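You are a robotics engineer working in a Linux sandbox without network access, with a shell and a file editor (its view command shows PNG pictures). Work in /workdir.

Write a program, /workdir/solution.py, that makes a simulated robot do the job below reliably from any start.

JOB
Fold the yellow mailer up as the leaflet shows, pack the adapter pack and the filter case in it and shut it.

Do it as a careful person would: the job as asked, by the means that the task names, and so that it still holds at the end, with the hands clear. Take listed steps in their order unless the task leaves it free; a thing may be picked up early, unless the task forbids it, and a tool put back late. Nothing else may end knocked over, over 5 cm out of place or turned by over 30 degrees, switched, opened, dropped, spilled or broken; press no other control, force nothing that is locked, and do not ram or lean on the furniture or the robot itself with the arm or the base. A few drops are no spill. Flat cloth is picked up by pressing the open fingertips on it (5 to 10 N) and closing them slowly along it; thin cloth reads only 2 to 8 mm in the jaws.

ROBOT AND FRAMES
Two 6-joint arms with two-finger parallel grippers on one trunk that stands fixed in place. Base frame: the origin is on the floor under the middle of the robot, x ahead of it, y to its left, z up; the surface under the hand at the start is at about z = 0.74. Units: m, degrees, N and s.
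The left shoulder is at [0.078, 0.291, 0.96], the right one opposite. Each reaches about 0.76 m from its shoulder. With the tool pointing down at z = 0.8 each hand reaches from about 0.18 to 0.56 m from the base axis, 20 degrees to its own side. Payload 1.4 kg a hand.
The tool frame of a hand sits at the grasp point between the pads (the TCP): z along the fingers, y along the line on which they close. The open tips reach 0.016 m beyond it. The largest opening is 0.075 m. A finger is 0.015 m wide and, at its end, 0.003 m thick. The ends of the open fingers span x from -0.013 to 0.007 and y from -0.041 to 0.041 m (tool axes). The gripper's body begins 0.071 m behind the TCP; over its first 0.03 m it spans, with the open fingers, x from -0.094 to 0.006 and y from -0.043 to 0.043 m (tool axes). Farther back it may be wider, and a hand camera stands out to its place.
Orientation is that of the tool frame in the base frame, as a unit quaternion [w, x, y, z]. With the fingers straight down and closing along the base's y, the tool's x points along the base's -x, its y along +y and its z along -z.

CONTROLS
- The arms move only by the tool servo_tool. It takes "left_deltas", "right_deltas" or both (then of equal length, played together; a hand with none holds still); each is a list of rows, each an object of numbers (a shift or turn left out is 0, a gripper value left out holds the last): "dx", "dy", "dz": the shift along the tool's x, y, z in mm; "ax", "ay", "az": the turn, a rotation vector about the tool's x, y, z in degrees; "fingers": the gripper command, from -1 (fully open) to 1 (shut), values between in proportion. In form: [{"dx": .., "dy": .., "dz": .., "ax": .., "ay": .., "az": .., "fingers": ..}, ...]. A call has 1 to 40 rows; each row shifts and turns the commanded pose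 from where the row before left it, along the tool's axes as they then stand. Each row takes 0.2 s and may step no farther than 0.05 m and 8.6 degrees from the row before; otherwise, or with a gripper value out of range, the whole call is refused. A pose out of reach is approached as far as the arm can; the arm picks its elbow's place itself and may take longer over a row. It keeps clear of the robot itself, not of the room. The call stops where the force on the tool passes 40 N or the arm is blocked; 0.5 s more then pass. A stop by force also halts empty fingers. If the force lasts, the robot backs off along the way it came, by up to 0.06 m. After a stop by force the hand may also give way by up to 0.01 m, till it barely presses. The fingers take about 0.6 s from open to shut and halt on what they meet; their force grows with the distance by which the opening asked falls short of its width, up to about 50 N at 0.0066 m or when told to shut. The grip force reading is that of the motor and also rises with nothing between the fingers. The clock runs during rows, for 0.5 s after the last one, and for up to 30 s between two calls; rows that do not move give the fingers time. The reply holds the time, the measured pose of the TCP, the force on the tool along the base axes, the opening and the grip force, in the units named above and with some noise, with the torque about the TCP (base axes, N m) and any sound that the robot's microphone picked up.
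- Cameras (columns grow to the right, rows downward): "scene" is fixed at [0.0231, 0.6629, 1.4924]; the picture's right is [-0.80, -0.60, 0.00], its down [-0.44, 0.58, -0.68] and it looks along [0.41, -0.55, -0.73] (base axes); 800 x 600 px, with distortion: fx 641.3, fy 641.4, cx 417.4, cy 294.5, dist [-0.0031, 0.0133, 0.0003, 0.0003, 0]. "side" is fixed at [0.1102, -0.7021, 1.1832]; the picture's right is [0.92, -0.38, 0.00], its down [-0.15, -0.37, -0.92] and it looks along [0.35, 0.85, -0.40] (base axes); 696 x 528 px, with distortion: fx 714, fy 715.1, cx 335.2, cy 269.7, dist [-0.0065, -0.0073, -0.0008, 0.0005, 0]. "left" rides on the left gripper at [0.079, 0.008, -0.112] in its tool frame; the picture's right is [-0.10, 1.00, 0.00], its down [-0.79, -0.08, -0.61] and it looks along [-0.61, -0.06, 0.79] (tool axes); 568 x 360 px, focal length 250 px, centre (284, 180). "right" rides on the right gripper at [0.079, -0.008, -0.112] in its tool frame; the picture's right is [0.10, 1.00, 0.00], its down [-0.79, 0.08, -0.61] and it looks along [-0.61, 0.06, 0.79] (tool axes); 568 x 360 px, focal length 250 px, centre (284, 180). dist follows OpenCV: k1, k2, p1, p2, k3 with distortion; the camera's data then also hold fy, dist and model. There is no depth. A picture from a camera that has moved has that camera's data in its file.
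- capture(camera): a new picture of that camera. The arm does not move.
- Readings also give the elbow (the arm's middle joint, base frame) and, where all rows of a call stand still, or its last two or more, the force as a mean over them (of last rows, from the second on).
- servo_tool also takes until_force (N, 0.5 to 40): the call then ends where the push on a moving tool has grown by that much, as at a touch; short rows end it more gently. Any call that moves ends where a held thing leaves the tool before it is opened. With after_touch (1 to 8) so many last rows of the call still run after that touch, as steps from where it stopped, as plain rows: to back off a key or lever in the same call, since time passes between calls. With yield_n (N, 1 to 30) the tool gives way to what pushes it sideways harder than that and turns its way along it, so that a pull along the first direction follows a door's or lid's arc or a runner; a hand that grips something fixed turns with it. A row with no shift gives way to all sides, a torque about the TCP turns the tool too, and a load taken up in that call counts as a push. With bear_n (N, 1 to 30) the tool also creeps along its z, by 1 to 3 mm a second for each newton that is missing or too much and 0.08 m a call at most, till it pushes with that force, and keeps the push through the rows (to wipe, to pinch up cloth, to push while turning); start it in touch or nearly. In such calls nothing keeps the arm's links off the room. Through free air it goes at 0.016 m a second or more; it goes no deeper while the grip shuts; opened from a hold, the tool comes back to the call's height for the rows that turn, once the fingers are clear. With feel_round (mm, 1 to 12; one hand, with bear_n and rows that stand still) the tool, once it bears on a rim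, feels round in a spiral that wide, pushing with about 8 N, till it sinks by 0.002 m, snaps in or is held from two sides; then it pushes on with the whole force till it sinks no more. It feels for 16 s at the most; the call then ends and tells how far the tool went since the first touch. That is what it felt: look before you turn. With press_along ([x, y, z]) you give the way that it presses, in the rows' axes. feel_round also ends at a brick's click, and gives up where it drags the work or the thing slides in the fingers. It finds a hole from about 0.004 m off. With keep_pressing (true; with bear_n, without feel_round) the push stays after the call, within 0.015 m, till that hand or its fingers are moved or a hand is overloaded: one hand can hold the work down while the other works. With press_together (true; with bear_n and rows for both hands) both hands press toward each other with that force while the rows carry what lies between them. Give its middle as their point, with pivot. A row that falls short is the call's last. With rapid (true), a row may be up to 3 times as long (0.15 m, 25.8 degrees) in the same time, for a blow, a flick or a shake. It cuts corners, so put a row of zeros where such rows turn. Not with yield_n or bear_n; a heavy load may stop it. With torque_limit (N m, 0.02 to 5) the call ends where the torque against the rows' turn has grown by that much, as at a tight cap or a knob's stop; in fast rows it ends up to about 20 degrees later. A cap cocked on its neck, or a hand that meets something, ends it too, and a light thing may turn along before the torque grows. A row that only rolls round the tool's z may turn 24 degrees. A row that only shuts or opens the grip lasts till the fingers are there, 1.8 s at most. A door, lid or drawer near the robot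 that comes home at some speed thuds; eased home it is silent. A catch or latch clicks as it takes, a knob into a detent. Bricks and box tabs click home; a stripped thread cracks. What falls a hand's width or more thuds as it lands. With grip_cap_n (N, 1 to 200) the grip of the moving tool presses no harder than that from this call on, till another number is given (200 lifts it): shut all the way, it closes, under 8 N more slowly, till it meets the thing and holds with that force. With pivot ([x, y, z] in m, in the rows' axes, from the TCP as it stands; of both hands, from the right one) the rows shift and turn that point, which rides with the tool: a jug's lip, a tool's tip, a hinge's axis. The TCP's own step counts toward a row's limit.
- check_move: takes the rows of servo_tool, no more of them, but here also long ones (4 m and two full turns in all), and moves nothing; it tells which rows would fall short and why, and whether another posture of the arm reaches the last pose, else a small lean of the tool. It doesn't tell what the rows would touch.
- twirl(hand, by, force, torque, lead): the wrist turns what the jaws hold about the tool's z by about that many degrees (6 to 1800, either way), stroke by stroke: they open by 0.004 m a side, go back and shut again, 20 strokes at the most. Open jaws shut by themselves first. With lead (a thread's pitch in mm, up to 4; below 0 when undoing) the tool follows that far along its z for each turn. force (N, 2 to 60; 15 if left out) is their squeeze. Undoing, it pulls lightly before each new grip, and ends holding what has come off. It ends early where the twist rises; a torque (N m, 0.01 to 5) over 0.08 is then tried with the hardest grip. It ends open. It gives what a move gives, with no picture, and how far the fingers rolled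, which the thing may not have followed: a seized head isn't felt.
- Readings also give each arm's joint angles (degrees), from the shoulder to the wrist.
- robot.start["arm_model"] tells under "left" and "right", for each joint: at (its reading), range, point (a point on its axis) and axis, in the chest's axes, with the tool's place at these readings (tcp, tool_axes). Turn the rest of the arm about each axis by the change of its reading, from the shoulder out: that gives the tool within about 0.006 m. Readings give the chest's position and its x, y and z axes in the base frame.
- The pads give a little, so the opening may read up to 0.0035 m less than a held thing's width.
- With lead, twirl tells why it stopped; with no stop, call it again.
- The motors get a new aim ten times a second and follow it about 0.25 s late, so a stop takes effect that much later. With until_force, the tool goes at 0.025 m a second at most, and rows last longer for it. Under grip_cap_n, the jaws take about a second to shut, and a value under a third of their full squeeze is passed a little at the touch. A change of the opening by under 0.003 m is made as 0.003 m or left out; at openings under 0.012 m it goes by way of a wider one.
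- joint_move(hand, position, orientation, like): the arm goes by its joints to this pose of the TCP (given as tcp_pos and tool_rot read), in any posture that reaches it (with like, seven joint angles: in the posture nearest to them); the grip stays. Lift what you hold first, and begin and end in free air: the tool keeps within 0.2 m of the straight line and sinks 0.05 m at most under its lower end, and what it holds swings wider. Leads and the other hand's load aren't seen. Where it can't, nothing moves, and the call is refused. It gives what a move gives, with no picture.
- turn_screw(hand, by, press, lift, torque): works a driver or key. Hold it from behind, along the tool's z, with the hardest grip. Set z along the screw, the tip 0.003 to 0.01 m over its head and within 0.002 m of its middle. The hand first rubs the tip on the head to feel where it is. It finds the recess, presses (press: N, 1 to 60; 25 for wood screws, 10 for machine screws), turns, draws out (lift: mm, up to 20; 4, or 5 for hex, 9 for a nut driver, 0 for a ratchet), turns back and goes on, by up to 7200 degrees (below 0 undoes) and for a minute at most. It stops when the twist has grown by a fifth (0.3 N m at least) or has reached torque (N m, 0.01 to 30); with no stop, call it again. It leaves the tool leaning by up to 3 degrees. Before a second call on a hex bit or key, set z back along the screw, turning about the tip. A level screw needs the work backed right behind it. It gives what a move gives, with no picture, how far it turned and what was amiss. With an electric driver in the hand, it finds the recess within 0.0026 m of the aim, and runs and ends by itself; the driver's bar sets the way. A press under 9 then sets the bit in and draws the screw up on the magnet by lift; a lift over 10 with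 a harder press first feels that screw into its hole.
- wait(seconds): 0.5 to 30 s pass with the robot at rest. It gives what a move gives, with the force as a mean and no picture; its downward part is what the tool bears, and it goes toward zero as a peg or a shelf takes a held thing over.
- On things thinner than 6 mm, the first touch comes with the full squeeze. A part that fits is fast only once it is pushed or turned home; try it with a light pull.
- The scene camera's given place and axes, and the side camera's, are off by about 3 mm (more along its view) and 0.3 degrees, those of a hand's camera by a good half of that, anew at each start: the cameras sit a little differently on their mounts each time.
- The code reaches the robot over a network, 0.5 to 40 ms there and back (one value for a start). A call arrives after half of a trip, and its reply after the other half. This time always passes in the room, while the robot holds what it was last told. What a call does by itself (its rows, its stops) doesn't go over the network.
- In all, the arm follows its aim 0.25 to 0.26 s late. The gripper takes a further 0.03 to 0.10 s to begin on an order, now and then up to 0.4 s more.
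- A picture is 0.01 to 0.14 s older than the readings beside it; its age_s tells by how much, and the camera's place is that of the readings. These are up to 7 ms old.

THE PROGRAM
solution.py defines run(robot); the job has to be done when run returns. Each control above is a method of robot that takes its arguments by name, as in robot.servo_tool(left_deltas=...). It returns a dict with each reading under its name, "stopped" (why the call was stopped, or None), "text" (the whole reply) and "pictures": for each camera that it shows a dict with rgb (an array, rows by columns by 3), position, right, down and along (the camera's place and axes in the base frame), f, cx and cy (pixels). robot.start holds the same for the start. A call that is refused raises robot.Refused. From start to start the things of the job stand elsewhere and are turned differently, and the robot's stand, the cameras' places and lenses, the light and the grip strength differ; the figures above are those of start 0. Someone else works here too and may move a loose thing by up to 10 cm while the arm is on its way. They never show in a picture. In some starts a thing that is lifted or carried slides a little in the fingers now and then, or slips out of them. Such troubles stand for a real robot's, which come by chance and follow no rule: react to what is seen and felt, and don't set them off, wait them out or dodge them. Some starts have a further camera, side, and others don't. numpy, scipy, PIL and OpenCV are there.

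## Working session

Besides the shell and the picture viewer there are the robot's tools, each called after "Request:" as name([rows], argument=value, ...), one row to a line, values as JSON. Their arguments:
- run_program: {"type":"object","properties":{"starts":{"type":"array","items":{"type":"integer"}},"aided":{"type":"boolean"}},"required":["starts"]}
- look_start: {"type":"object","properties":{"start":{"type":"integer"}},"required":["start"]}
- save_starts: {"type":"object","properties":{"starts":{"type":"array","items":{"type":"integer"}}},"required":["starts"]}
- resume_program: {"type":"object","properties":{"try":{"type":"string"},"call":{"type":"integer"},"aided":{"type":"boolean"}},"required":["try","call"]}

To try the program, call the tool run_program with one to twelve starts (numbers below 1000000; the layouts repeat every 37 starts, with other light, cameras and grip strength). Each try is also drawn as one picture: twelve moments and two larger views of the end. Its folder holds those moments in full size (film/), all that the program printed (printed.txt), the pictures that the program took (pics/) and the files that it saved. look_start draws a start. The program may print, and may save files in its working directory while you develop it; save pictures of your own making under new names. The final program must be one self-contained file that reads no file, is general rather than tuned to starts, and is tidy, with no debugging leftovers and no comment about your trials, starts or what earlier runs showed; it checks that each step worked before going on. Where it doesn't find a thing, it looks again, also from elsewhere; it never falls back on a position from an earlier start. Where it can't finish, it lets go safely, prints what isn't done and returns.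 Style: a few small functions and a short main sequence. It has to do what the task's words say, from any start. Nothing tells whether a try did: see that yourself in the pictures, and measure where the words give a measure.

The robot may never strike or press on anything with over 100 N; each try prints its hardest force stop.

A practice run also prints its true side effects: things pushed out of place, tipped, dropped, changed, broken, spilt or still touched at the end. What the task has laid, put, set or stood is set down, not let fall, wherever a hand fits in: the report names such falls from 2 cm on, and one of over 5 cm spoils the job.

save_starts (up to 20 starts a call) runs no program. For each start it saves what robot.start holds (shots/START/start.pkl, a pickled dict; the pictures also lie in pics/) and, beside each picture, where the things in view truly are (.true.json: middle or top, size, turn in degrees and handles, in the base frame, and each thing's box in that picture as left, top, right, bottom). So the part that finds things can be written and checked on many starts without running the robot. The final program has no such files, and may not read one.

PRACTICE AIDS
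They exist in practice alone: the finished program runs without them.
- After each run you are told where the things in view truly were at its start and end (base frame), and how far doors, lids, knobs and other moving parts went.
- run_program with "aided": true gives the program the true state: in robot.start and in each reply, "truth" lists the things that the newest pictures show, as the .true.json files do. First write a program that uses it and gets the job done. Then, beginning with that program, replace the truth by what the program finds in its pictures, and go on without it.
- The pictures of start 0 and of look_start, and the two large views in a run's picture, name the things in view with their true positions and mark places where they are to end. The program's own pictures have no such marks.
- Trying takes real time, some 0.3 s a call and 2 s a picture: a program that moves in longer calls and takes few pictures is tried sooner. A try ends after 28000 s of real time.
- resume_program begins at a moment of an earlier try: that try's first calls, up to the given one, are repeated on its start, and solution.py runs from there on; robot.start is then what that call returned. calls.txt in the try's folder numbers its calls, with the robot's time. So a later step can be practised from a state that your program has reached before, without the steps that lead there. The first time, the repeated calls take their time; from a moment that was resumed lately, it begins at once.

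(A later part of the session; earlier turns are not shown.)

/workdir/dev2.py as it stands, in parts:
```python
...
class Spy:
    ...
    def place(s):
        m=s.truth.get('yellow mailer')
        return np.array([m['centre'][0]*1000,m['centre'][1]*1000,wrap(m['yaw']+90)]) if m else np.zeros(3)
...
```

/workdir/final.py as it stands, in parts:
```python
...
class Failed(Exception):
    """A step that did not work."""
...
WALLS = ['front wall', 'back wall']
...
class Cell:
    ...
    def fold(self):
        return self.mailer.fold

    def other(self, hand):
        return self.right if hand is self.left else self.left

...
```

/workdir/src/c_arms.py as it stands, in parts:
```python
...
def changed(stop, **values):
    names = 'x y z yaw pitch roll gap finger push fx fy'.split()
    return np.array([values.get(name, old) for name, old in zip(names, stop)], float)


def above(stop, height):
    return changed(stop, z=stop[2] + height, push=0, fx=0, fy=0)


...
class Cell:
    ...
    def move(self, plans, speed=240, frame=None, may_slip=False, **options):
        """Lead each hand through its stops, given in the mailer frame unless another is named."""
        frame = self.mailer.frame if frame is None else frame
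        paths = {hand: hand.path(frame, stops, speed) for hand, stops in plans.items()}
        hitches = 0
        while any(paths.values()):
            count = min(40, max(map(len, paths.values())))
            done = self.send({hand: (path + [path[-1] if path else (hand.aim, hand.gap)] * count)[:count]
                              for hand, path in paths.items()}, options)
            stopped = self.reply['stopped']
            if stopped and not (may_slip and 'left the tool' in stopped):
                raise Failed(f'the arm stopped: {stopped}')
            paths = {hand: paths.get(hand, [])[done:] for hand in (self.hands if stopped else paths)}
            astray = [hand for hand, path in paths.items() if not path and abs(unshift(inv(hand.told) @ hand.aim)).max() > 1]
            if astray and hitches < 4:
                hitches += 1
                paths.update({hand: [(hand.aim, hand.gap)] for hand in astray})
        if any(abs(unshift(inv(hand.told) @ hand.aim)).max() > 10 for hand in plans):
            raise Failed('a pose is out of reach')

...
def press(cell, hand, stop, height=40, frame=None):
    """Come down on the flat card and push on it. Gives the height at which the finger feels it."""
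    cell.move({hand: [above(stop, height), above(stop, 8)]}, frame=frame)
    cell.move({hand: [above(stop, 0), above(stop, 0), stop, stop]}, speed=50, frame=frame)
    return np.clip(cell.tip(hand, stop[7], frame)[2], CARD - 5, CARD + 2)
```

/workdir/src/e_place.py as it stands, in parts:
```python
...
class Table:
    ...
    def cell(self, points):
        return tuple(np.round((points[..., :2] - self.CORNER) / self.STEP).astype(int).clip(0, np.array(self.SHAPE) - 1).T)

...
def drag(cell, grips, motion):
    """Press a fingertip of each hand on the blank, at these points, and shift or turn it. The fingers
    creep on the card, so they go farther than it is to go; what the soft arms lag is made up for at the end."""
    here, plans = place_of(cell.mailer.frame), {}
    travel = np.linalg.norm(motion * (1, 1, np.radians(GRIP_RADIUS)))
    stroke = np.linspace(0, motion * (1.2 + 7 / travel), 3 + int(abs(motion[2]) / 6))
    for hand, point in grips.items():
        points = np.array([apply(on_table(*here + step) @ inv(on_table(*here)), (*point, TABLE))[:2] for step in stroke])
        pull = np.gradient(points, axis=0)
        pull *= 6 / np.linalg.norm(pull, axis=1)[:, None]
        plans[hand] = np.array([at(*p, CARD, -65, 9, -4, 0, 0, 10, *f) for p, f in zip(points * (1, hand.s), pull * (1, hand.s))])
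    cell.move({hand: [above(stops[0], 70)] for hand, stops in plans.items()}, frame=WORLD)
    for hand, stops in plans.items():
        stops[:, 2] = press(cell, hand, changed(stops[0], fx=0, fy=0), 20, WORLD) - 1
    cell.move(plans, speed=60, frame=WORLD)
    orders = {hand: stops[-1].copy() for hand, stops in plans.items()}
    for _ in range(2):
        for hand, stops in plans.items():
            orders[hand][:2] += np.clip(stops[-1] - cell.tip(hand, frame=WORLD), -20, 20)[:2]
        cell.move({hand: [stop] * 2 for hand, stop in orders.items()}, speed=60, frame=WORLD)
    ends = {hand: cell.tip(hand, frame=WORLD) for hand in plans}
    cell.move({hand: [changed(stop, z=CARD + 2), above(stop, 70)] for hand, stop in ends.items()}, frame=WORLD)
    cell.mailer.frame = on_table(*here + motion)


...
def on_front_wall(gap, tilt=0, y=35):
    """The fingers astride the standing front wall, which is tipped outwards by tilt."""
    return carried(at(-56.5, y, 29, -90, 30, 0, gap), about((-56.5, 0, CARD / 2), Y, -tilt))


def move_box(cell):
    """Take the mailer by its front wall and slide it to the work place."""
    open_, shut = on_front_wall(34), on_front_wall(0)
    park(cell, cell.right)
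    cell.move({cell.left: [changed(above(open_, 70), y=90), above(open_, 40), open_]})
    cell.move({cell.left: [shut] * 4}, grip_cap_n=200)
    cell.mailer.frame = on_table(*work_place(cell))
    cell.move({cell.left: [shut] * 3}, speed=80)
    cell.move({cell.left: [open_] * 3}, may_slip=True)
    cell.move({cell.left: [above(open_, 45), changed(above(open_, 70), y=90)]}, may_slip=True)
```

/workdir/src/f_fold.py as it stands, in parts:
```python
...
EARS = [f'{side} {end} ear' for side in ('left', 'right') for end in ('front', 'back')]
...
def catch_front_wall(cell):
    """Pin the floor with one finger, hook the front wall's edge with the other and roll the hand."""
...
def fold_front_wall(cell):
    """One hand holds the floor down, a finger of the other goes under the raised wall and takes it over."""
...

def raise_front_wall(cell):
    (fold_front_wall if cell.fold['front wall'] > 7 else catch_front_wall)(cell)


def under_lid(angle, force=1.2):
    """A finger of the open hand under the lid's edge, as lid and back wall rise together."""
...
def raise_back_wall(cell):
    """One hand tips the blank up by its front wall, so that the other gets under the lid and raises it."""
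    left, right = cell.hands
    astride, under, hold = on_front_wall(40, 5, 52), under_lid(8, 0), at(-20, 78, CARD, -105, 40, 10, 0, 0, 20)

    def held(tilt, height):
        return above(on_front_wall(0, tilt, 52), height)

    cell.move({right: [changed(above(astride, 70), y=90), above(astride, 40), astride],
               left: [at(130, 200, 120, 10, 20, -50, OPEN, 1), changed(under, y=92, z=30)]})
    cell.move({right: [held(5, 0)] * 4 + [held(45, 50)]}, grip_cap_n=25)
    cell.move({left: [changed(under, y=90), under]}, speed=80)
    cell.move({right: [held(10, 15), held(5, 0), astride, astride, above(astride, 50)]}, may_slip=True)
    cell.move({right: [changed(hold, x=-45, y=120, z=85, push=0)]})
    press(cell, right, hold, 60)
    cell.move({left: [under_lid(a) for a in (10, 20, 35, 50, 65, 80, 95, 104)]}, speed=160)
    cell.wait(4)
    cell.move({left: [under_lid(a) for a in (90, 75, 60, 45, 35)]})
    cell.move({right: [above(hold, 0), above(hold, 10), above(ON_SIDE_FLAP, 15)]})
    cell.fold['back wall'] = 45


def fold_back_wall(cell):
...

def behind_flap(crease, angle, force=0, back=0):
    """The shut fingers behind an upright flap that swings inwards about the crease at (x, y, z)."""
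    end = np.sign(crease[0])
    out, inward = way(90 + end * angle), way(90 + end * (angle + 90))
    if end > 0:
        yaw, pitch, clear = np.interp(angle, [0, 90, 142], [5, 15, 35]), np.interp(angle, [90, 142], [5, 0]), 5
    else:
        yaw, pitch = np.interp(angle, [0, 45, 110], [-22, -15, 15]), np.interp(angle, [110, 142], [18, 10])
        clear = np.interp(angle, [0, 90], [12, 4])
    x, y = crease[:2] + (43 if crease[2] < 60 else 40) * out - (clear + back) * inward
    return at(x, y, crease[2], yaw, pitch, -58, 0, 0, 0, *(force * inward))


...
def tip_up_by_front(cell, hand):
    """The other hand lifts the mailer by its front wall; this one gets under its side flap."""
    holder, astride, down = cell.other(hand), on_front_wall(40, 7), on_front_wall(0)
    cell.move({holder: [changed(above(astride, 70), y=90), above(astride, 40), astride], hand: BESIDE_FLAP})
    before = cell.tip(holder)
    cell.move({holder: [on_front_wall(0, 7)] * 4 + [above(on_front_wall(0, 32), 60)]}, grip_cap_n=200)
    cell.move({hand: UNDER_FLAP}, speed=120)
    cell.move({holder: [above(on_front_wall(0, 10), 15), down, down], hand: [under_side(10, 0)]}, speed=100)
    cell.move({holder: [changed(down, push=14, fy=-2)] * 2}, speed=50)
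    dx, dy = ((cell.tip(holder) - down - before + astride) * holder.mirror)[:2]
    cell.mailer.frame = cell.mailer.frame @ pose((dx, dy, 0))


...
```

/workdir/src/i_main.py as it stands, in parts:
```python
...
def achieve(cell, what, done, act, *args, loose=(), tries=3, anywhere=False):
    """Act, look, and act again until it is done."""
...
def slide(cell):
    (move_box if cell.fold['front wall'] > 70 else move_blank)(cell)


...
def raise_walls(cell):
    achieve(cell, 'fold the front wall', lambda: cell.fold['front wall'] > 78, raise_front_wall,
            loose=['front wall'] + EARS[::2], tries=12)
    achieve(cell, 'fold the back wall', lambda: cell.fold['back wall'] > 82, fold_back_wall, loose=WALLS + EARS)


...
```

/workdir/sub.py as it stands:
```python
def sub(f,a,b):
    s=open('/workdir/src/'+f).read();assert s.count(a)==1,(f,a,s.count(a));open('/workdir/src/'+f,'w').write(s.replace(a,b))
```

```bash
cd /workdir && cat src/g_pack.py src/h_lid.py
```

```text
# ---------------------------------------------------------------- the goods

# name: length, width and height, and the place across the mailer where it goes
GOODS = {'adapter pack': ((72, 52, 18), 35), 'filter case': ((56, 56, 17), -35)}
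GOODS_VIEWS = [at(430, 330, 240, -90, 0, 0, OPEN), at(430, 170, 240, -90, 0, 0, OPEN), at(340, 250, 240, -20, 0, 0, OPEN),
               at(500, 300, 200, -70, 0, 0, OPEN), at(360, 390, 240, -90, 0, 0, OPEN), at(380, 60, 260, -90, 0, 0, OPEN)]
GRASP, UPRIGHT = at(3, 0, 9, 0, 33, 0, OPEN), at(0, 0, 9, 0, -8, 0, OPEN)
BESIDE_BOX = changed(GRASP, y=155, z=85, gap=0)
# the room that the open fingers, the gripper's body and the camera take, in the tool's frame
HAND_PARTS = np.array([[(-18, -46, -71), (12, 46, 20)], [(-100, -48, -230), (12, 48, -66)], [(0, -35, -140), (105, 35, -85)]])


def good_corners(name):
    length, width, height = GOODS[name][0]
    return grid((-length / 2, length / 2), (-width / 2, width / 2), (3.5, 3.5 + height))


def colour_patches(picture, name):
    """Convex outlines of what has the pack's red or the case's blue; the grey table is the measure of the light."""
    pixel = picture.pixels(grid(range(250, 650, 10), range(-400, 400, 10), [TABLE]))
    colours = np.stack([sample(c, pixel) for c in cv2.split(picture.rgb)], -1)[sample(picture.unhidden, pixel, 0) > 0.99]
    r, g, b = np.moveaxis(picture.rgb / np.median(colours[np.ptp(colours, axis=1) < 0.3 * colours.max(1)], 0), -1, 0)
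    tint = np.sqrt(r / (g + 0.04) * (r - g > 3 * abs(g - b))) if name == 'adapter pack' else b / (np.maximum(r, g) + 0.025)
    vivid = np.float32(tint > 1.06)[::2, ::2].copy()
    for level in (0.85, 1.08, 1.17, 1.3):
        mask = cv2.morphologyEx(np.uint8(tint > level), cv2.MORPH_OPEN, np.ones((2, 2)))
        mask = cv2.morphologyEx(mask, cv2.MORPH_CLOSE, np.ones((7, 7)))
        for contour in cv2.findContours(mask, cv2.RETR_LIST, cv2.CHAIN_APPROX_SIMPLE)[0]:
            hull = np.float32(cv2.convexHull(contour)[:, 0]) - 0.5
            if 300 < cv2.contourArea(hull) < min(20000, 40 * covered(vivid, [hull])):
                yield hull


def see_good(picture, name):
    """The place where a patch of the good's colour, size and shape lies in the picture; or None."""
    def overlap(place):
        outline = cv2.convexHull(np.float32(picture.pixels(apply(on_table(*place), shape))))
        shared = cv2.intersectConvexConvex(patch, outline)[0]
        return shared / (cv2.contourArea(patch) + cv2.contourArea(outline) - shared)

    shapes = [good_corners(name)] + ([grid((-25.5, 25.5), (-25.5, 25.5), [20.5])] if name == 'filter case' else [])
    best, found = 0.78, None
    for patch in colour_patches(picture, name):
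        for shape in shapes:
            x, y = picture.on_plane(cv2.minAreaRect(patch)[0], TABLE + shape[:, 2].mean())
            if 180 < x < 780 and abs(y) < 560:
                place = climb(overlap, grid([x], [y], range(0, 180, 20)), [6, 6, 12], 5)
                if overlap(place) > best:
                    best, found = overlap(place), place
    return found


def see_packed(cell, name):
    """Look into the mailer: the place of this good if it is there, or None."""
    view = at(-20, 10, 130, -90, -8, 0, OPEN)
    park(cell, cell.right)
    cell.move({cell.left: [changed(view, x=-40, y=110)] + [view] * 3})
    place = see_good(cell.look(cell.left), name)
    cell.move({cell.left: [changed(view, x=-40, y=110), FAR_VIEW]})
    return place if place is not None and (abs(apply(inv(cell.mailer.frame), (*place[:2], TABLE))) < (55, 85, 1)).all() else None


def find_good(cell, name):
    for view in GOODS_VIEWS:
        cell.move({cell.right: [view] * 3}, frame=WORLD)
        place = see_good(cell.look(cell.right), name)
        if place is not None:
            return place
    raise Failed(f'the {name} is not to be found')


def awkwardness(cell, frame, stop):
    """How far the right hand must lean to reach this stop, and how far it comes too near the robot or the mailer."""
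    T = frame @ tool_pose(stop * cell.right.mirror)
    reached = forward(-1, within_reach(-1, T, TIP))
    nearest = apply(reached, grid([-20, 100], (-30, 30), (-71, -135)))[:, 0].min()
    card = apply(inv(reached) @ cell.mailer.frame, cell.mailer.rim())[:, None]
    touched = ((card > HAND_PARTS[:, 0]) & (card < HAND_PARTS[:, 1])).all(2).sum()
    return np.linalg.norm(rotvec(T[:3, :3].T @ reached[:3, :3])) + max(175 - nearest, 0) + 4 * np.sqrt(touched)


def best_grasp(cell, name, place):
    """The easiest way to take a good: one of its frames that look alike, and the leaning or the upright stop."""
    def cost(grasp):
        frame, stop = grasp
        return awkwardness(cell, frame, stop) + 12 * (stop is UPRIGHT) + 0.02 * abs(wrap(place_of(frame)[2] - 25))

    frames = [on_table(*place[:2], place[2] + a) for a in range(0, 360, 180 if name == 'adapter pack' else 90)]
    for frame, stop in sorted(((frame, stop) for frame in frames for stop in (GRASP, UPRIGHT)), key=cost):
        if cost((frame, stop)) < 60 and cell.can_reach(cell.right, [above(stop, 130), stop], frame):
            return frame, stop
    raise Failed(f'there is no getting at the {name}')


def holds(cell, name):
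    return abs(cell.gap(cell.right) - GOODS[name][0][1]) < 6


def grip(cell, name, frame, stop):
    cell.move({cell.right: [above(stop, 35), stop, stop]}, speed=100, frame=frame)
    cell.move({cell.right: [changed(stop, gap=0)] * 5}, frame=frame, grip_cap_n=25)
    if not holds(cell, name):
        raise Failed(f'the {name} is not in the fingers')
    return frame, changed(stop, gap=0)


def pick(cell, name):
    """Find a good, look again from close by and grip it. Gives its frame and the stop."""
    hand, place = cell.right, find_good(cell, name)
    for _ in range(4):
        frame, stop = best_grasp(cell, name, place)
        view = behind(changed(stop, pitch=min(stop[4], 10)), 100)
        cell.move({hand: [above(view, 30)] + [view] * 3}, frame=frame)
        seen = see_good(cell.look(hand), name)
        still = seen is not None and np.linalg.norm((seen - place)[:2]) < 15 and abs(wrap(seen[2] - place[2], 90)) < 12
        place = find_good(cell, name) if seen is None else seen
        if still:
            return grip(cell, name, on_table(*place[:2], place_of(frame)[2] + wrap(place[2] - place_of(frame)[2], 90)), stop)
    raise Failed(f'the {name} does not keep its place')


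def set_down(cell, frame, stop, height):
    cell.move({cell.right: [above(stop, height), stop, stop]}, speed=80, frame=frame)
    cell.move({cell.right: [changed(stop, gap=OPEN)] * 3 + [changed(above(stop, 110), gap=OPEN)]}, frame=frame, may_slip=True)


def turn_good(cell, frame, stop):
    """Set the good down again, turned and if need be shifted so that the leaning hand can take it."""
    def cost(step):
        turned = on_table(*step + (*frame[:2, 3], 0))
        return (awkwardness(cell, turned, GRASP) + awkwardness(cell, turned, UPRIGHT)
                + 0.15 * np.linalg.norm(step[:2]) + 0.02 * abs(step[2] - 80))

    step = min(grid((-25, 0, 25), (-50, -25, 0), range(-10, 111, 30)), key=cost)
    cell.move({cell.right: [above(stop, 4)]}, speed=60, frame=frame)
    set_down(cell, on_table(*step + (*frame[:2, 3], 0)), stop, 4)


def set_in(cell, name):
    """Lower the good in the hand to its place in the mailer, tilted so that the hand clears the side wall."""
    hand, ((_, width, _), y) = cell.right, GOODS[name]
    down = carried(changed(GRASP, x=5, y=-y, z=13, gap=0), about((5, -y, 13), X, -y / 3))
    cell.move({hand: [above(down, 72), above(down, 45)]})
    if not holds(cell, name) or cell.tip(hand)[2] > down[2] + 53:
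        raise Failed(f'the {name} does not go in')
    cell.move({hand: [down, down]}, speed=80)
    loose = changed(down, gap=width + 9)
    cell.move({hand: [loose] * 3}, may_slip=True)
    cell.move({hand: [loose, changed(loose, x=-10, z=95), changed(BESIDE_BOX, x=-30, z=120, gap=OPEN)]}, may_slip=True)


def bring(cell, name):
    """Take a good from the table to the mailer. If that fails while it is held, put it back."""
    hand = cell.right
    for _ in range(3):
        frame, stop = pick(cell, name)
        if stop[4] == GRASP[4]:
            break
        turn_good(cell, frame, stop)
    else:
        raise Failed(f'the {name} lies awkwardly')
    way_in = [changed(BESIDE_BOX, y=max(cell.tip(hand)[1], 200), z=40), changed(BESIDE_BOX, z=40)]
    try:
        cell.move({hand: [above(stop, 30)]}, frame=frame)
        cell.move({hand: way_in})
        survey(cell, hands=[cell.left])
        if not in_place(cell, 3):
            raise Failed('the mailer has shifted')
        cell.move({hand: [BESIDE_BOX]})
        set_in(cell, name)
    except Failed:
        if holds(cell, name):
            cell.move({hand: [changed(cell.tip(hand), z=BESIDE_BOX[2], gap=0), BESIDE_BOX] + way_in[::-1]}, may_slip=True)
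            set_down(cell, frame, stop, 30)
        raise


def set_straight(cell, name, place):
    """Lift a good that lies in the mailer, but in the way of the lid's flaps, and set it in again."""
    askew = wrap(place[2] - place_of(cell.mailer.frame)[2], 180 if name == 'adapter pack' else 90)
    if abs(askew) > 35:
        raise Failed(f'the {name} lies crosswise in the mailer')
    frame, stop = on_table(*place[:2], place_of(cell.mailer.frame)[2] + askew), changed(GRASP, gap=GOODS[name][0][1] + 14)
    cell.move({cell.right: [changed(stop, x=-20, y=150, z=100)]})
    cell.move({cell.right: [above(stop, 80)]}, frame=frame)
    cell.move({cell.right: [above(grip(cell, name, frame, stop)[1], 30)]}, speed=80, frame=frame)
    set_in(cell, name)


def pack(cell, name):
    if cell.inside[name] is None:
        bring(cell, name)
    else:
        set_straight(cell, name, cell.inside[name])


def is_packed(cell, name):
    """Look whether the good lies in the mailer, clear of where the lid's flaps will go."""
    place = cell.inside[name] = see_packed(cell, name)
    if place is None:
        return False
    x, y, _ = apply(inv(cell.mailer.frame) @ on_table(*place), good_corners(name)).T
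    return x.min() > -48 and x.max() < 62 and abs(y).max() < 76
# ---------------------------------------------------------------- the lid

WINGS = ['left lid wing', 'right lid wing']
LID = ['lid', 'tuck flap'] + WINGS


def on_panel(name, stop, lid, tuck=0):
    """A stop given for the upright lid and tuck flap, taken along with the named panel as they bend."""
    upright = {**Mailer(WORLD).fold, **BOX}
    i = NAMES.index(name)
    return carried(stop, panel_poses({**upright, 'lid': lid, 'tuck flap': tuck})[i] @ inv(panel_poses(upright)[i]))


def on_tuck(tuck, lid, pitch, y, gap=0, push=0):
    return changed(on_panel('tuck flap', at(56.5, y, 197.4, -90, pitch, 0, gap), lid, tuck), push=push)


def fold_tuck(cell):
    """Grip the tuck flap from the side and bend it over, pressing the light box down."""
    hand, rest, lid = cell.right, cell.fold['tuck flap'], cell.fold['lid']
    astride = on_tuck(rest, lid, 80, 48, 40)
    cell.move({hand: [changed(astride, x=0, y=160), changed(astride, y=130), astride]})
    cell.move({hand: [on_tuck(rest, lid, 80, 48)] * 4}, grip_cap_n=200)
    cell.move({hand: [on_tuck(rest, lid, 80, 48, push=6)] * 2}, speed=50)
    cell.move({hand: [on_tuck(a, -a / 8, 85, 48, push=7) for a in beyond(rest, [30, 60, 90, 122])]}, speed=80)
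    cell.wait(8)
    astride = on_tuck(72, -5, 82, 48, 30)
    cell.move({hand: [on_tuck(a, -10, 85, 48, push=7) for a in (100, 80)] + [changed(astride, gap=0), astride, astride]},
              speed=90, may_slip=True)
    cell.move({hand: [changed(astride, y=130)]}, may_slip=True)
    cell.fold.update({'tuck flap': 67, 'lid': 0})


def fold_wing(cell, hand):
    """The other hand holds the lid by its tuck flap while this one pushes its wing over."""
    def on_wing(angle, force=0, back=0):
        return on_panel('lid', behind_flap((56.5, 77.3, 128), angle, force, back), -10)

    holder, name, last = cell.other(hand), f'{hand.name} lid wing', 159 if hand is cell.left else 154
    rest, tuck, lid = cell.fold[name], cell.fold['tuck flap'] + 3, cell.fold['lid']
    astride, start = on_tuck(tuck, lid, 25, 10, 50), on_wing(rest, back=15)
    cell.move({holder: [behind(astride, 45), astride], hand: [changed(start, x=0, y=180), changed(start, y=170)]})
    cell.move({holder: [changed(astride, gap=0)] * 4}, grip_cap_n=200)
    cell.move({holder: [changed(astride, gap=0, push=7)] * 2 + [on_tuck(tuck + 5, -10, 25, 10, push=7)] * 2}, speed=50)
    cell.move({hand: [start]})
    cell.move({hand: [on_wing(a, 0.8 + a / 70) for a in [rest] + beyond(rest, [20, 45, 70, 90, 115, 140, last])]}, speed=80)
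    cell.wait(10)
    cell.move({hand: [on_wing(115, 1), on_wing(90), on_wing(70), changed(on_wing(70), y=150)]}, speed=120)
    astride = on_tuck(tuck, 0, 25, 10, 50)
    cell.move({holder: [changed(astride, gap=0), astride, astride]}, may_slip=True)
    cell.move({holder: [behind(astride, 45)]}, may_slip=True)
    cell.fold.update({name: 90, 'lid': 0})


def spanning(near, far, finger, force):
    """The left hand across the lid, with its fingertips at these places (x, z)."""
    dx, dz = np.subtract(far, near) / (1, way(15)[0])
    x, z = far if finger > 0 else near
    return at(x, -45, z, -90, 15, np.degrees(np.arctan2(dz, dx)), np.hypot(dx, dz), finger, -force[1], force[0])


def tucking(lid, tuck, on_flap=0, on_lid=0):
    """One finger bends the tuck flap in while the other bears on the lid."""
    angle, slope = 90 + lid + tuck, np.interp(lid, [0, 20, 60], [3, 20, 35])
    out = 30 * way(angle) + CARD / 2 * way(angle - 90)
    near = (56.5, 62.4) + 110 * way(90 + lid) + out
    far = near + way(slope) * (CARD / 2 - out @ way(lid)) / way(slope - lid)[0]
    return spanning(near, far, -1, on_flap * way(angle + 90) - on_lid * way(lid))


def pressing_lid(lid, near, force):
    return spanning(near, (56.5, 62.4) + 80 * way(90 + lid) + CARD / 2 * way(lid), 1, -force * way(lid))


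def shut_lid(cell):
    """One hand backs the box; the other brings the lid down with the tuck flap bent in, and presses it home."""
    left, right = cell.hands
    lid, tuck, backing = max(cell.fold['lid'], 0), cell.fold['tuck flap'], at(65, 60, 46, -4, 0, -55)
    aside = changed(backing, yaw=4, x=76, y=140, z=70)
    over = changed(tucking(lid, tuck), gap=48)
    cell.move({right: [changed(aside, x=0, y=170, z=100), aside, changed(backing, yaw=2, x=74, y=110)],
               left: [at(-20, 150, 220, -40, 15, 0, 48, -1), changed(over, y=40, z=215), changed(over, z=200)]})
    cell.move({right: [changed(backing, yaw=0, x=72), backing, backing]}, speed=60)
    cell.move({left: [changed(tucking(lid, a, 3), gap=48) for a in beyond(tuck, [90, 110])]}, speed=60)
    cell.move({left: [tucking(lid, 113, 3, 0.5)] * 2}, speed=60, may_slip=True)
    for angles in ((15, 30), (45,), (60,), (71,)):
        if angles[-1] > lid:
            cell.move({left: [tucking(a, 113, 3, 0.5 + a / 40) for a in angles if a > lid]}, speed=60, may_slip=True)
    for stop in ((77, (-53, 71), 3), (83, (-65, 71), 4), (90, (-78, 66), 5), (90, (-78, 66), 9)):
        cell.move({left: [pressing_lid(*stop)] * 2}, speed=60, may_slip=True)
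    cell.wait(10)
    stop = pressing_lid(90, (-78, 66), 0)
    cell.move({left: [stop, above(stop, 80)], right: [changed(backing, yaw=2, x=74), aside]}, may_slip=True)
    cell.fold.update({'lid': 90, 'tuck flap': 90})
```

```bash
cd /workdir && for s in 1122 1134; do echo == $s; awk '/ACT pack the filter case 1/{f=1} /MARK.*pack_goods/{f=0} f' runs/099_start$s/log.txt | cut -c1-200 | head -40; done
```

```text
== 1122
ACT pack the filter case 1
225 find_good:1183 R[-61,466,238][0,1,-2]w75F[-2,1,-1]   
226 find_good:1184 capture  
  good fil [ 370.1 -320.9  163. ] [ 376. -321.  163.]
227 can_reach:626 check_move  
228 pick:1231 R[-129,439,106][1,2,-1]w75F[0,0,2]   
229 pick:1232 capture  
  good fil [ 376.4 -324.4  163. ] [ 376. -321.  163.]
230 grip:1218 R[-110,451,8][-1,1,-1]w75F[0,0,3]  fil=(291,-294,752,73,0) 
231 grip:1219 R[-110,451,8][-1,1,-1]w0F[0,1,0]   
232 back_off:665 L[-89,176,209][-2,1,-1]w20F[1,0,-2]   
233 back_off:665 R[-142,434,198][1,1,-2]w21F[-2,-2,-3]   
234 survey:751 L[-57,170,169][-2,0,-1]w0F[0,0,2] R[-53,172,170][2,2,0]w0F[-3,-2,0]   
235 survey:752 capture  
236 survey:752 capture  
  seen 0.40 0.86 [397.6 138.5  12. ] [-1.4  0.5  0. ] 
237 park:653 R[-131,338,199][0,0,-1]w0F[-6,0,-3]   
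238 see_packed:1175 L[-22,11,128][-2,1,-2]w75F[-3,2,-1]   
239 see_packed:1176 capture  
  good fil None [ 291. -294.  163.]
240 see_packed:1177 L[-57,172,169][-2,2,-1]w0F[2,0,0]   
ACT pack the filter case 2
241 find_good:1183 R[-68,465,239][-2,0,-1]w75F[0,0,0]   
242 find_good:1184 capture  
  good fil [ 282.5 -293.   160. ] [ 291. -294.  163.]
243 can_reach:626 check_move  
244 pick:1231 R[-210,408,106][0,-2,-1]w75F[0,1,2]   
245 pick:1232 capture  
  good fil [ 286.1 -295.1  163. ] [ 291. -294.  163.]
246 grip:1218 R[-200,400,9][-2,2,0]w75F[-2,2,1]   
247 grip:1219 R[-200,400,10][-2,2,1]w56F[0,0,1]  fil=(289,-293,752,73,0) 
248 bring:1282 R[-200,399,40][-2,1,1]w56F[0,0,-3]  fil=(289,-293,783,73,0) 
249 bring:1283 R[3,156,41][0,1,1]w56F[-4,-4,0]  fil=(433,-11,785,13,1) 
250 survey:751 L[-57,172,169][-2,2,-1]w0F[1,0,1]  fil=(434,-11,785,13,1) 
251 survey:752 capture  
  seen 0.41 0.88 [395.6 138.5  12.6] [-3.4  0.5  0.6] 
252 bring:1287 R[3,155,84][0,0,-1]w56F[1,1,-4]  fil=(433,-12,826,12,1) 
253 set_in:1261 R[2,35,58][-3,0,0]w56F[-6,-9,0]  fil=(405,106,800,12,11) 
254 set_in:1264 R[3,34,14][-2,-1,1]w56F[0,-1,1]  fil=(406,107,757,12,11) 
255 set_in:1266 R[3,34,14][-2,-1,1]w65F[-1,-1,3]  fil=(406,106,751,12,0) 
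== 1134
ACT pack the filter case 1
224 find_good:1183 R[-46,470,239][2,-1,-1]w75F[0,0,-1]   
225 find_good:1184 capture  
  good fil [401.6 -41.8  17. ] [407. -30. -73.]
226 can_reach:626 check_move  
227 pick:1231 R[-42,182,109][0,-1,2]w75F[-1,-1,0]   
228 pick:1232 capture  
  good fil [406.  -33.1  17.8] [407. -30. -73.]
229 grip:1218 R[-5,171,21][14,-2,12]w75F[-2,0,11]  fil=(446,-86,752,-161,0) 
230 grip:1219 R[-19,173,9][0,0,0]w0F[1,1,0]  fil=(445,-71,752,-158,0) 
231 back_off:665 L[-85,176,211][0,1,0]w20F[1,-1,-1]   
232 back_off:665 R[-56,179,198][0,1,-2]w20F[0,0,-3]   
233 survey:751 L[-56,169,170][-1,-1,0]w0F[-1,0,2] R[-55,169,170][0,-1,0]w0F[-4,-3,-1]   
234 survey:752 capture  
235 survey:752 capture  
  seen 0.41 0.86 [397.8 142.1  10.3] [-3.2 -2.9 -0.7] 
236 park:653 R[-121,341,199][0,-1,-1]w0F[-3,0,-2]   
237 see_packed:1175 L[-20,11,132][0,1,2]w75F[-3,2,-1]   
238 see_packed:1176 capture  
  good fil None [445. -71. -68.]
239 see_packed:1177 L[-56,171,169][-1,1,-1]w0F[2,-2,2]   
ACT pack the filter case 2
240 find_good:1183 R[-53,470,238][0,0,-2]w75F[2,0,1]   
241 find_good:1184 capture  
  good fil [439.6 -82.   20. ] [445. -71. -68.]
242 can_reach:626 check_move  
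243 pick:1231 R[-12,228,109][1,-2,1]w75F[-1,-1,2]   
244 pick:1232 capture  
  good fil [438.6 -77.4  22.2] [445. -71. -68.]
245 grip:1218 R[5,222,9][1,-1,0]w75F[0,0,1]   
246 grip:1219 R[5,223,8][1,0,-1]w56F[0,0,1]  fil=(446,-72,752,-158,0) 
247 bring:1282 R[4,222,38][0,0,-1]w56F[-1,-1,-4]  fil=(445,-73,782,-158,0) 
248 bring:1283 R[3,153,40][0,-2,0]w56F[-4,-3,0]  fil=(431,-4,785,-169,0) 
249 survey:751 L[-56,171,168][-1,1,-2]w0F[1,0,0]   
250 survey:752 capture  
  seen 0.42 0.86 [396.1 144.6  11.5] [-4.9 -0.4  0.5] 
251 bring:1287 R[3,154,83][0,-1,-2]w56F[0,0,-3]  fil=(432,-3,827,-168,1) 
252 set_in:1261 R[5,36,58][0,1,0]w56F[-5,-10,0]  fil=(413,114,804,-168,12) 
253 set_in:1264 R[5,34,15][0,-1,2]w56F[1,0,1]  fil=(413,115,760,-169,12) 
254 set_in:1266 R[7,34,14][2,-1,1]w66F[0,0,0]  fil=(414,115,751,-168,0) 
```

```bash
cd /workdir && sed -n 54,68p runs/099_start1112/log.txt | cut -c1-330; echo; grep -n -B8 -A22 STOP runs/099_start1119/log.txt | cut -c1-250; grep -h "!STOP" runs/0[89]*/log.txt | cut -c1-100 | awk '{print $3,$4,$5,$6,$7,$8,$9,$10,$11,$12,$13,$14}' | sed 's/row [0-9]*//' | sort | uniq -c | sort -rn | head -30
```

```text
ACT slide the mailer within reach 3
49 park:653 R[-137,333,201][-1,1,1]w75F[-5,0,-1]   
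50 drag:838 L[-1,-6,73][-1,-6,0]w0F[5,-1,-1]   
51 drag:840 L[1,-4,11][1,-4,0]w0F[-1,0,2]   
52 drag:840 L[0,-4,3][3,-7,6]w0F[-1,0,16]  M=(415,110,11,0,0) 
53 drag:841 L[1,-4,5][34,-71,8]w0F[0,-1,6]  M=(414,110,11,0,0) 
  !STOP 53 drag stopped in row 7 (left hand): the force on the tool passed its limit at 40 N (the readings are from 
54 back_off:665 L[1,16,197][-1,1,-3]w20F[-4,1,-2]  M=(417,111,11,1,0) 
55 back_off:665 R[-137,333,219][0,0,-1]w75F[0,0,-1]   
56 survey:751 L[-72,133,150][-3,3,0]w75F[2,1,0] R[-68,131,148][2,1,-2]w75F[-1,-2,0]   
57 survey:752 capture  
58 survey:752 capture  
  seen 0.76 0.95 [410.7 110.2  11.4] [-6.3 -0.8  0.4] 
ACT slide the mailer within reach 4
59 park:653 R[-140,331,198][-1,0,-2]w75F[-4,0,-2]   

196-168 tip_up_by_side:1078 L[2,86,18][2,0,3]w9F[-3,6,8] R[-2,189,13][-2,2,-2]w0F[-2,-3,2]  lwt=83 row=13 rwt=9 riw=8 M=(394,179,8,1,0) 
197-169 tip_up_by_side:1079 L[0,86,16][29,-7,15]w9F[-2,5,22]  row=12 riw=9 M=(394,179,8,0,0) 
198-170 roll_side:1091 R[-14,88,103][-2,2,1]w0F[4,1,-1]  rfe=89 rbe=89 row=86 rwt=7 riw=6 
199-171 roll_side:1095 R[6,77,69][3,2,1]w55F[-1,-5,3]  rfe=90 rbe=90 row=90 rwt=34 riw=12 
200-172 roll_side:1095 R[0,77,57][12,-6,15]w32F[4,1,3]  rwt=76 riw=10 
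201-173 roll_side:1095 R[1,73,42][8,-3,6]w28F[1,1,4]  liw=97 rwt=99 riw=38 
202-174 roll_side:1096 R[4,75,22][4,0,5]w28F[-1,-3,2]  riw=56 
203-175 roll_side:1098 R[5,86,24][5,-4,5]w9F[0,2,1]  lwt=82 liw=98 rwt=76 riw=105 M=(396,177,8,1,0) 
204:  !STOP 175 roll_side stopped in row 4 (left hand): the force on the tool passed its limit at 40 N (the readings are from 
205-176 back_off:665 L[-37,81,200][0,-1,0]w29F[0,2,-3]  tf=0 riw=104 
206-177 back_off:665 R[-37,85,198][-1,-2,-2]w29F[-2,-4,-3]  liw=97 rwt=77 riw=102 M=(396,177,8,0,0) 
207-178 survey:751 L[-49,170,172][0,1,2]w0F[1,0,0] R[-49,170,169][0,-1,-1]w0F[2,3,0]   
208-179 survey:752 capture  
209-180 survey:752 capture  
210-  seen 0.38 0.92 [389.2 177.5   7.5] [-6.8  0.5 -0.5] row=122/90
211-ACT lock the right side 2
212-181 tip_up_by_side:1074 L[-4,85,16][-4,0,-1]w26F[-1,0,0] R[-2,235,39][-2,-3,-1]w0F[-6,-1,3]   
213-182 tip_up_by_side:1075 L[-4,86,16][-4,0,-1]w9F[2,-1,0]  liw=98 rwt=78 M=(395,177,8,1,0) 
214-183 tip_up_by_side:1076 L[-4,92,16][-4,2,-2]w9F[-1,0,2]  riw=101 M=(396,184,8,23,14) 
215-184 tip_up_by_side:1077 R[-3,184,28][-3,-3,-2]w0F[2,1,0]  M=(395,184,8,23,14) 
216-185 tip_up_by_side:1078 L[0,81,15][0,-4,0]w9F[-4,3,11] R[-3,185,14][-3,-3,-1]w0F[-1,-1,1]  lwt=83 M=(400,174,7,1,1) 
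217-186 tip_up_by_side:1079 L[-3,81,13][26,-11,12]w9F[-1,3,21]  rwt=79 M=(400,174,7,0,0) 
218-187 roll_side:1091 R[-15,87,102][-3,0,-1]w0F[-3,-2,1]  liw=97 riw=100 
219-188 roll_side:1095 R[5,78,63][2,4,-4]w54F[3,-4,1]   
220-189 roll_side:1095 R[-7,81,47][4,-2,5]w32F[3,0,2]  rwt=80 riw=99 click, click
221-190 roll_side:1095 R[-9,78,34][-3,2,-1]w28F[-4,-9,2]  rwt=81 riw=98 M=(401,175,8,0,0) 
222-191 roll_side:1096 R[-3,78,17][-3,3,0]w31F[-3,-5,2]  rwt=82 M=(402,175,8,0,0) 
223-192 roll_side:1098 R[-1,88,16][-1,-2,-3]w9F[5,6,-1]  rwt=81 riw=99 M=(401,175,8,0,0) 
224-193 roll_side:1100 R[-4,87,10][17,-18,14]w10F[0,1,10]   
225-194 fold_side:1114 R[0,84,18][0,-1,1]w26F[-3,-3,1]  riw=98 
226-195 fold_side:1115 R[-24,146,103][1,-1,-2]w26F[2,3,2]  bw=89 
      5 roll_side stopped in  (left hand): the held thing left the
      5 fold_ear stopped in  (left hand): the force on the tool
      4 test stopped in  (left hand): the force on the tool
      3 shut_lid stopped in  (left hand): the held thing left the
      2 raise_back_wall stopped in  (left hand): the force on the tool
      1 roll_side stopped in  (right hand): the held thing left the
      1 roll_side stopped in  (left hand): the force on the tool
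      1 drag stopped in  (left hand): the force on the tool
      1 catch_front_wall stopped in  (left hand): the force on the tool
      1 catch_front_wall stopped in  (left hand): the arm was blocked (arm
      1 bring stopped in  (right hand): the held thing left the
```

```bash
cd /workdir && cat dev2.py | head -150; cat build.py; cat sol_dev.py
```

```text
"""development harness round final.py: truth, marks, resume"""
import os,sys,pickle,copy,time,traceback
import numpy as np
import final
from final import *
np.set_printoptions(precision=1,suppress=True,linewidth=220)
SHORT={n:''.join(w[0] for w in n.split()) for n in NAMES[1:]};SHORT['lid']='lid'
LONG={v:k for k,v in SHORT.items()}
class Spy:
    def __init__(s,robot):
        s.robot=robot;s.start=robot.start;s.Refused=robot.Refused;s.truth={};s.n=0;s.cell=None;s.now={};s.part=0;s.last=robot.start;s.log=open('log.txt','w');s.note(robot.start);s.t0=time.time()
    def note(s,r):
        for t in r.get('truth',[]): s.truth[t['name'].replace('yellow mailer ','')]=t
    def key(s):
        r=s.last;return np.r_[np.r_[r['left_tcp_pos'],r['right_tcp_pos'],r['left_gripper_width']/3,r['right_gripper_width']/3]*1000,r['left_joint angles'],r['right_joint angles']]
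    def mark(s,name):
        s.say(f'MARK {name} call {s.n} t={s.last["clock"]} real={time.time()-s.t0:.0f}')
        if os.environ.get('DRY'): return
        d={k:v for k,v in s.cell.__dict__.items() if k not in('robot','reply')}
        pickle.dump((s.key(),name,s.n,s.truth,d),open(f'/workdir/marks/{os.getpid()}_{time.time():.3f}.pkl','wb'))
    def restore(s):
        if s.start['clock']==0: return None
        best=3;got=None
        for f in sorted(os.listdir('/workdir/marks'),key=lambda f:f.split('_')[1]):
            e=pickle.load(open('/workdir/marks/'+f,'rb'));d=np.abs(e[0]-s.key()).sum()
            if d<best+.5: best=min(best,d);got=e
        assert got,'no mark here'
        s.n=got[2];s.truth={**got[3],**s.truth};s.cell.__dict__.update(got[4]);print('resumed at',got[1],s.n);return got[1]
    def say(s,*a,out=False):
        print(*a,file=s.log,flush=True)
        if out: print(*a)
    def place(s):
        m=s.truth.get('yellow mailer')
        return np.array([m['centre'][0]*1000,m['centre'][1]*1000,wrap(m['yaw']+90)]) if m else np.zeros(3)
    def state(s):
        if 'yellow mailer' not in s.truth: return ''
        m=s.truth['yellow mailer'];now={SHORT[n]:round(s.truth[n]['now']) for n in NAMES[1:] if n in s.truth}
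        now.update(M=(*s.place().round().astype(int).tolist(),round(m['centre'][2]*1000)-741,m.get('tilt')))
        for n in('adapter pack','filter case','goods tray'):
            if n in s.truth: t=s.truth[n];now[n[:3]]=(*[round(v*1000) for v in t['centre']],round(t['yaw']),t.get('tilt'))
        old=s.now;s.now=now
        return ' '.join(f'{k}={v}'.replace(' ','') for k,v in now.items() if old.get(k,0)!=v)
    def __getattr__(s,k):
        def call(**kw):
            r=getattr(s.robot,k)(**kw);s.n+=1;s.note(r)
            if 'left_tcp_pos' in r: s.last=r
            f=next(f for f in traceback.extract_stack()[::-1][1:] if f.name not in('move','send','look','wait','press','<listcomp>','<dictcomp>'))
            t='';c=s.cell
            if k=='servo_tool':
                c.reply=r
                for h in(c.left,c.right):
                    if h.name+'_deltas' in kw:
                        p=c.tip(h);o=(stop_of(inv(c.mailer.frame)@h.true(h.told),0,0)*h.mirror)[:3]
                        t+=f" {h.name[0].upper()}{p[:3].round().astype(int).tolist()}{(p[:3]-o).round().astype(int).tolist()}w{p[6]:.0f}F{np.round(r[h.name+'_wrist_force']).astype(int).tolist()}".replace(', ',',')
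            s.say(s.n,f'{f.name}:{f.lineno}'+t,k if k!='servo_tool' else '',s.state(),r.get('heard') or '')
            for e in r:
                if ('reach' in e or 'clear' in e) and k!='check_move': s.say('  !KEY',s.n,f.name,e[:5],str(r[e])[8:100],out=True)
            if r.get('stopped'): s.say('  !STOP',s.n,f.name,r['stopped'][:100],out=True)
            if k=='capture' and not os.environ.get('DRY'):
                pickle.dump(dict(pic=r['pictures'][kw['camera']],reply={a:b for a,b in s.last.items() if a not in('pictures','arm_model')},truth=dict(s.truth),cam=kw['camera'],where=f.name,
                    errors={h.name:h.errors for h in(c.left,c.right)},frame=c.mailer.frame,fold=dict(c.mailer.fold)),open(f'pic{s.n:03d}.pkl','wb'))
            return r
        return call
def watch(spy,name,after):
    f=getattr(final,name)
    def g(*a,**k):
        r=f(*a,**k);after(r,*a,**k);return r
    setattr(final,name,g)
def begin(robot):
    spy=Spy(robot);cell=Cell(spy);spy.cell=cell
    def located(r,P,guesses,loose):
        m,share=r;T=spy.truth
        spy.say(f'  seen {share:.2f} {outline_share(P,m):.2f}',place_of(m.frame),place_of(m.frame)-spy.place() if T else '',' '.join(f"{SHORT[n]}={m.fold[n]:.0f}"+(f"/{T[n]['now']:.0f}" if n in T else '') for n in loose))
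    watch(spy,'locate',located)
    def good(r,p,name):
        t=spy.truth.get(name);spy.say('  good',name[:3],r,np.array([t['centre'][0]*1000,t['centre'][1]*1000,t['yaw']+90]) if t else '')
    watch(spy,'see_good',good)
    watch(spy,'solve_errors',lambda r,S,f:spy.say(f'  solved {r[0]:.1f}',[len(v) for v in S.values()],place_of(r[1]),spy.place(),out=True))
    watch_steps(spy,cell)
    return spy,cell,spy.restore()
def guarded(f):
    def run(robot):
        try: f(*begin(robot))
        except Exception as e: print('ENDED',repr(e)[:150],[f'{t.name}:{t.lineno}' for t in traceback.extract_tb(e.__traceback__)][1:])
    return run
def job(spy,cell,res,stop=None):
    """the job, with a mark after each part"""
    for k,f in enumerate(final.STEPS):
        if res and k<res[0]: continue
        spy.part=k;f(cell);spy.mark((k+1,f.__name__))
        if f.__name__==stop: break
def watch_steps(spy,cell):
    f=final.achieve
    def achieve(cell,what,done,act,*a,**k):
        n=[0]
        def counted(*b): n[0]+=1;spy.say('ACT',what,n[0]);act(*b)
        try: f(cell,what,done,counted,*a,**k)
        finally:
            if n[0]>1+('front wall' in what): spy.say(f'{what} x{n[0]}',out=True)
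        if n[0] and spy.part>0: spy.mark((spy.part,what))
    final.achieve=achieve
import glob
open('/workdir/final.py','w').write(''.join(open(f).read() for f in sorted(glob.glob('/workdir/src/*.py'))).rstrip()+'\n')
import sys;sys.path.insert(0,'/workdir')
from dev2 import *
run=guarded(job)
```

```bash
cd /workdir && cat > e1.py <<'EOF'
from sub import sub
sub('c_arms.py','''        """Lead each hand through its stops, given in the mailer frame unless another is named."""
''','''        """Lead each hand through its stops, given in the mailer frame unless another is named.
        The joints' friction alone can trip the force stop, so the move is given up only if that repeats."""
''')
sub('c_arms.py','''        hitches = 0
''','''        hitches = trips = 0
''')
sub('c_arms.py','''            if stopped and not (may_slip and 'left the tool' in stopped):
                raise Failed(f'the arm stopped: {stopped}')
''','''            if stopped and not (may_slip and 'left the tool' in stopped):
                trips += 1
                if trips > 2 or 'the force on the tool' not in stopped:
                    raise Failed(f'the arm stopped: {stopped}')
''')
sub('e_place.py','''    cell.move({hand: [above(stops[0], 70)] for hand, stops in plans.items()}, frame=WORLD)
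    for hand, stops in plans.items():
        stops[:, 2] = press(cell, hand, changed(stops[0], fx=0, fy=0), 20, WORLD) - 1
''','''    cell.move({hand: [above(stops[0], 70)] for hand, stops in plans.items()}, frame=WORLD)
    cell.move({hand: [above(stops[0], 12)] for hand, stops in plans.items()}, frame=WORLD)
    for hand, stops in plans.items():
        stops[:, 2] = press(cell, hand, changed(stops[0], fx=0, fy=0), 12, WORLD) - 1
''')
EOF
cat sub.py; grep -h "seen" runs/099*/log.txt | grep "bw=" | awk '{for(i=1;i<=NF;i++) if($i ~ /^fw=/ || $i ~ /^bw=/) printf "%s ",$i; print ""}' | paste - - - | head -20
```

```text
def sub(f,a,b):
    s=open('/workdir/src/'+f).read();assert s.count(a)==1,(f,a,s.count(a));open('/workdir/src/'+f,'w').write(s.replace(a,b))
fw=79/78 bw=93/94 	fw=82/80 bw=83/83 	fw=82/81 bw=92/92 
fw=80/79 bw=94/96 	fw=81/80 bw=83/81 	fw=82/81 bw=93/92 
fw=68/70 bw=2/-0 	fw=62/61 bw=1/0 	fw=62/61 bw=1/0 
fw=80/78 bw=93/95 	fw=81/80 bw=85/84 	fw=82/82 bw=93/92 
fw=82/80 bw=92/94 	fw=81/79 bw=82/82 	fw=81/80 bw=92/92 
fw=78/77 bw=93/94 	fw=79/78 bw=84/84 	fw=80/78 bw=93/92 
fw=78/77 bw=93/94 	fw=81/80 bw=84/84 	fw=81/80 bw=93/92 
fw=79/78 bw=93/94 	fw=81/79 bw=85/85 	fw=80/80 bw=93/92 
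fw=81/80 bw=92/92 	fw=80/79 bw=82/82 	fw=81/80 bw=92/92 
fw=80/79 bw=94/97 	fw=79/79 bw=83/82 	fw=81/81 bw=93/92 
fw=82/79 bw=92/93 	fw=80/79 bw=84/84 	fw=81/80 bw=92/92 
```

```bash
cd /workdir && cat >> e1.py <<'EOF'
sub('e_place.py','''def move_box(cell):
    """Take the mailer by its front wall and slide it to the work place."""
    open_, shut = on_front_wall(34), on_front_wall(0)
''','''def astride_front_wall(cell, y=35):
    """The open fingers round the front wall, as far outwards as it leans."""
    return on_front_wall(40, np.clip(88 - cell.fold['front wall'], 0, 40), y)


def move_box(cell):
    """Take the mailer by its front wall and slide it to the work place."""
    open_, shut = changed(astride_front_wall(cell), gap=34), on_front_wall(0)
''')
sub('f_fold.py','''def raise_front_wall(cell):
    (fold_front_wall if cell.fold['front wall'] > 7 else catch_front_wall)(cell)


''','')
sub('f_fold.py','''astride, under, hold = on_front_wall(40, 5, 52), under_lid''','''astride, under, hold = astride_front_wall(cell, 52), under_lid''')
sub('f_fold.py','''holder, astride, down = cell.other(hand), on_front_wall(40, 7), on_front_wall(0)''','''holder, astride, down = cell.other(hand), astride_front_wall(cell), on_front_wall(0)''')
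sub('f_fold.py','''def behind_flap(crease''','''def fold_next_wall(cell):
    """The front wall comes first, and again if it has sagged before the back wall is up."""
    if cell.fold['front wall'] > 78 or cell.fold['back wall'] >= 25:
        fold_back_wall(cell)
    elif cell.fold['front wall'] > 7:
        fold_front_wall(cell)
    else:
        catch_front_wall(cell)


def behind_flap(crease''')
sub('i_main.py','''    achieve(cell, 'fold the front wall', lambda: cell.fold['front wall'] > 78, raise_front_wall,
            loose=['front wall'] + EARS[::2], tries=12)
    achieve(cell, 'fold the back wall', lambda: cell.fold['back wall'] > 82, fold_back_wall, loose=WALLS + EARS)
''','''    achieve(cell, 'fold the front wall', lambda: cell.fold['front wall'] > 78, fold_next_wall,
            loose=['front wall'] + EARS[::2], tries=12)
    achieve(cell, 'fold the back wall', lambda: cell.fold['back wall'] > 82, fold_next_wall, loose=WALLS + EARS, tries=6)
''')
sub('i_main.py',"cell.fold['front wall'] > 70 else move_blank","cell.fold['front wall'] > 50 else move_blank")
EOF
python e1.py && python build.py && cp sol_dev.py solution.py && python dry2.py 22 2 2>&1 | tail -8; ls start0 start0/pics; ls pics | head -30
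```

```text
dry 22 298 calls 547 s [10.  12.2  6.8  6.   6. ] 
  solved 0.0 [5, 5] [417.  47.  -4.] [417.  47.  -4.]
   drag 1 [417.  47.  -4.] [405. 110.  -4.] gap 46
   drag 2 [405. 110.  -4.] [405. 110.  10.] gap 99
   drag 1 [405. 110.  10.] [392. 140.  10.] gap 102
slide the mailer within reach x3
  solved 0.0 [5, 5] [392. 140.  10.] [417.  47.  -4.]
dry 2 298 calls 547 s [10.  11.2 24.3  6.   6. ] 
start0:
pics

start0/pics:
000_left.json
000_left.png
000_right.json
000_right.png
000_scene.json
000_scene.png
000_side.json
000_side.png
```

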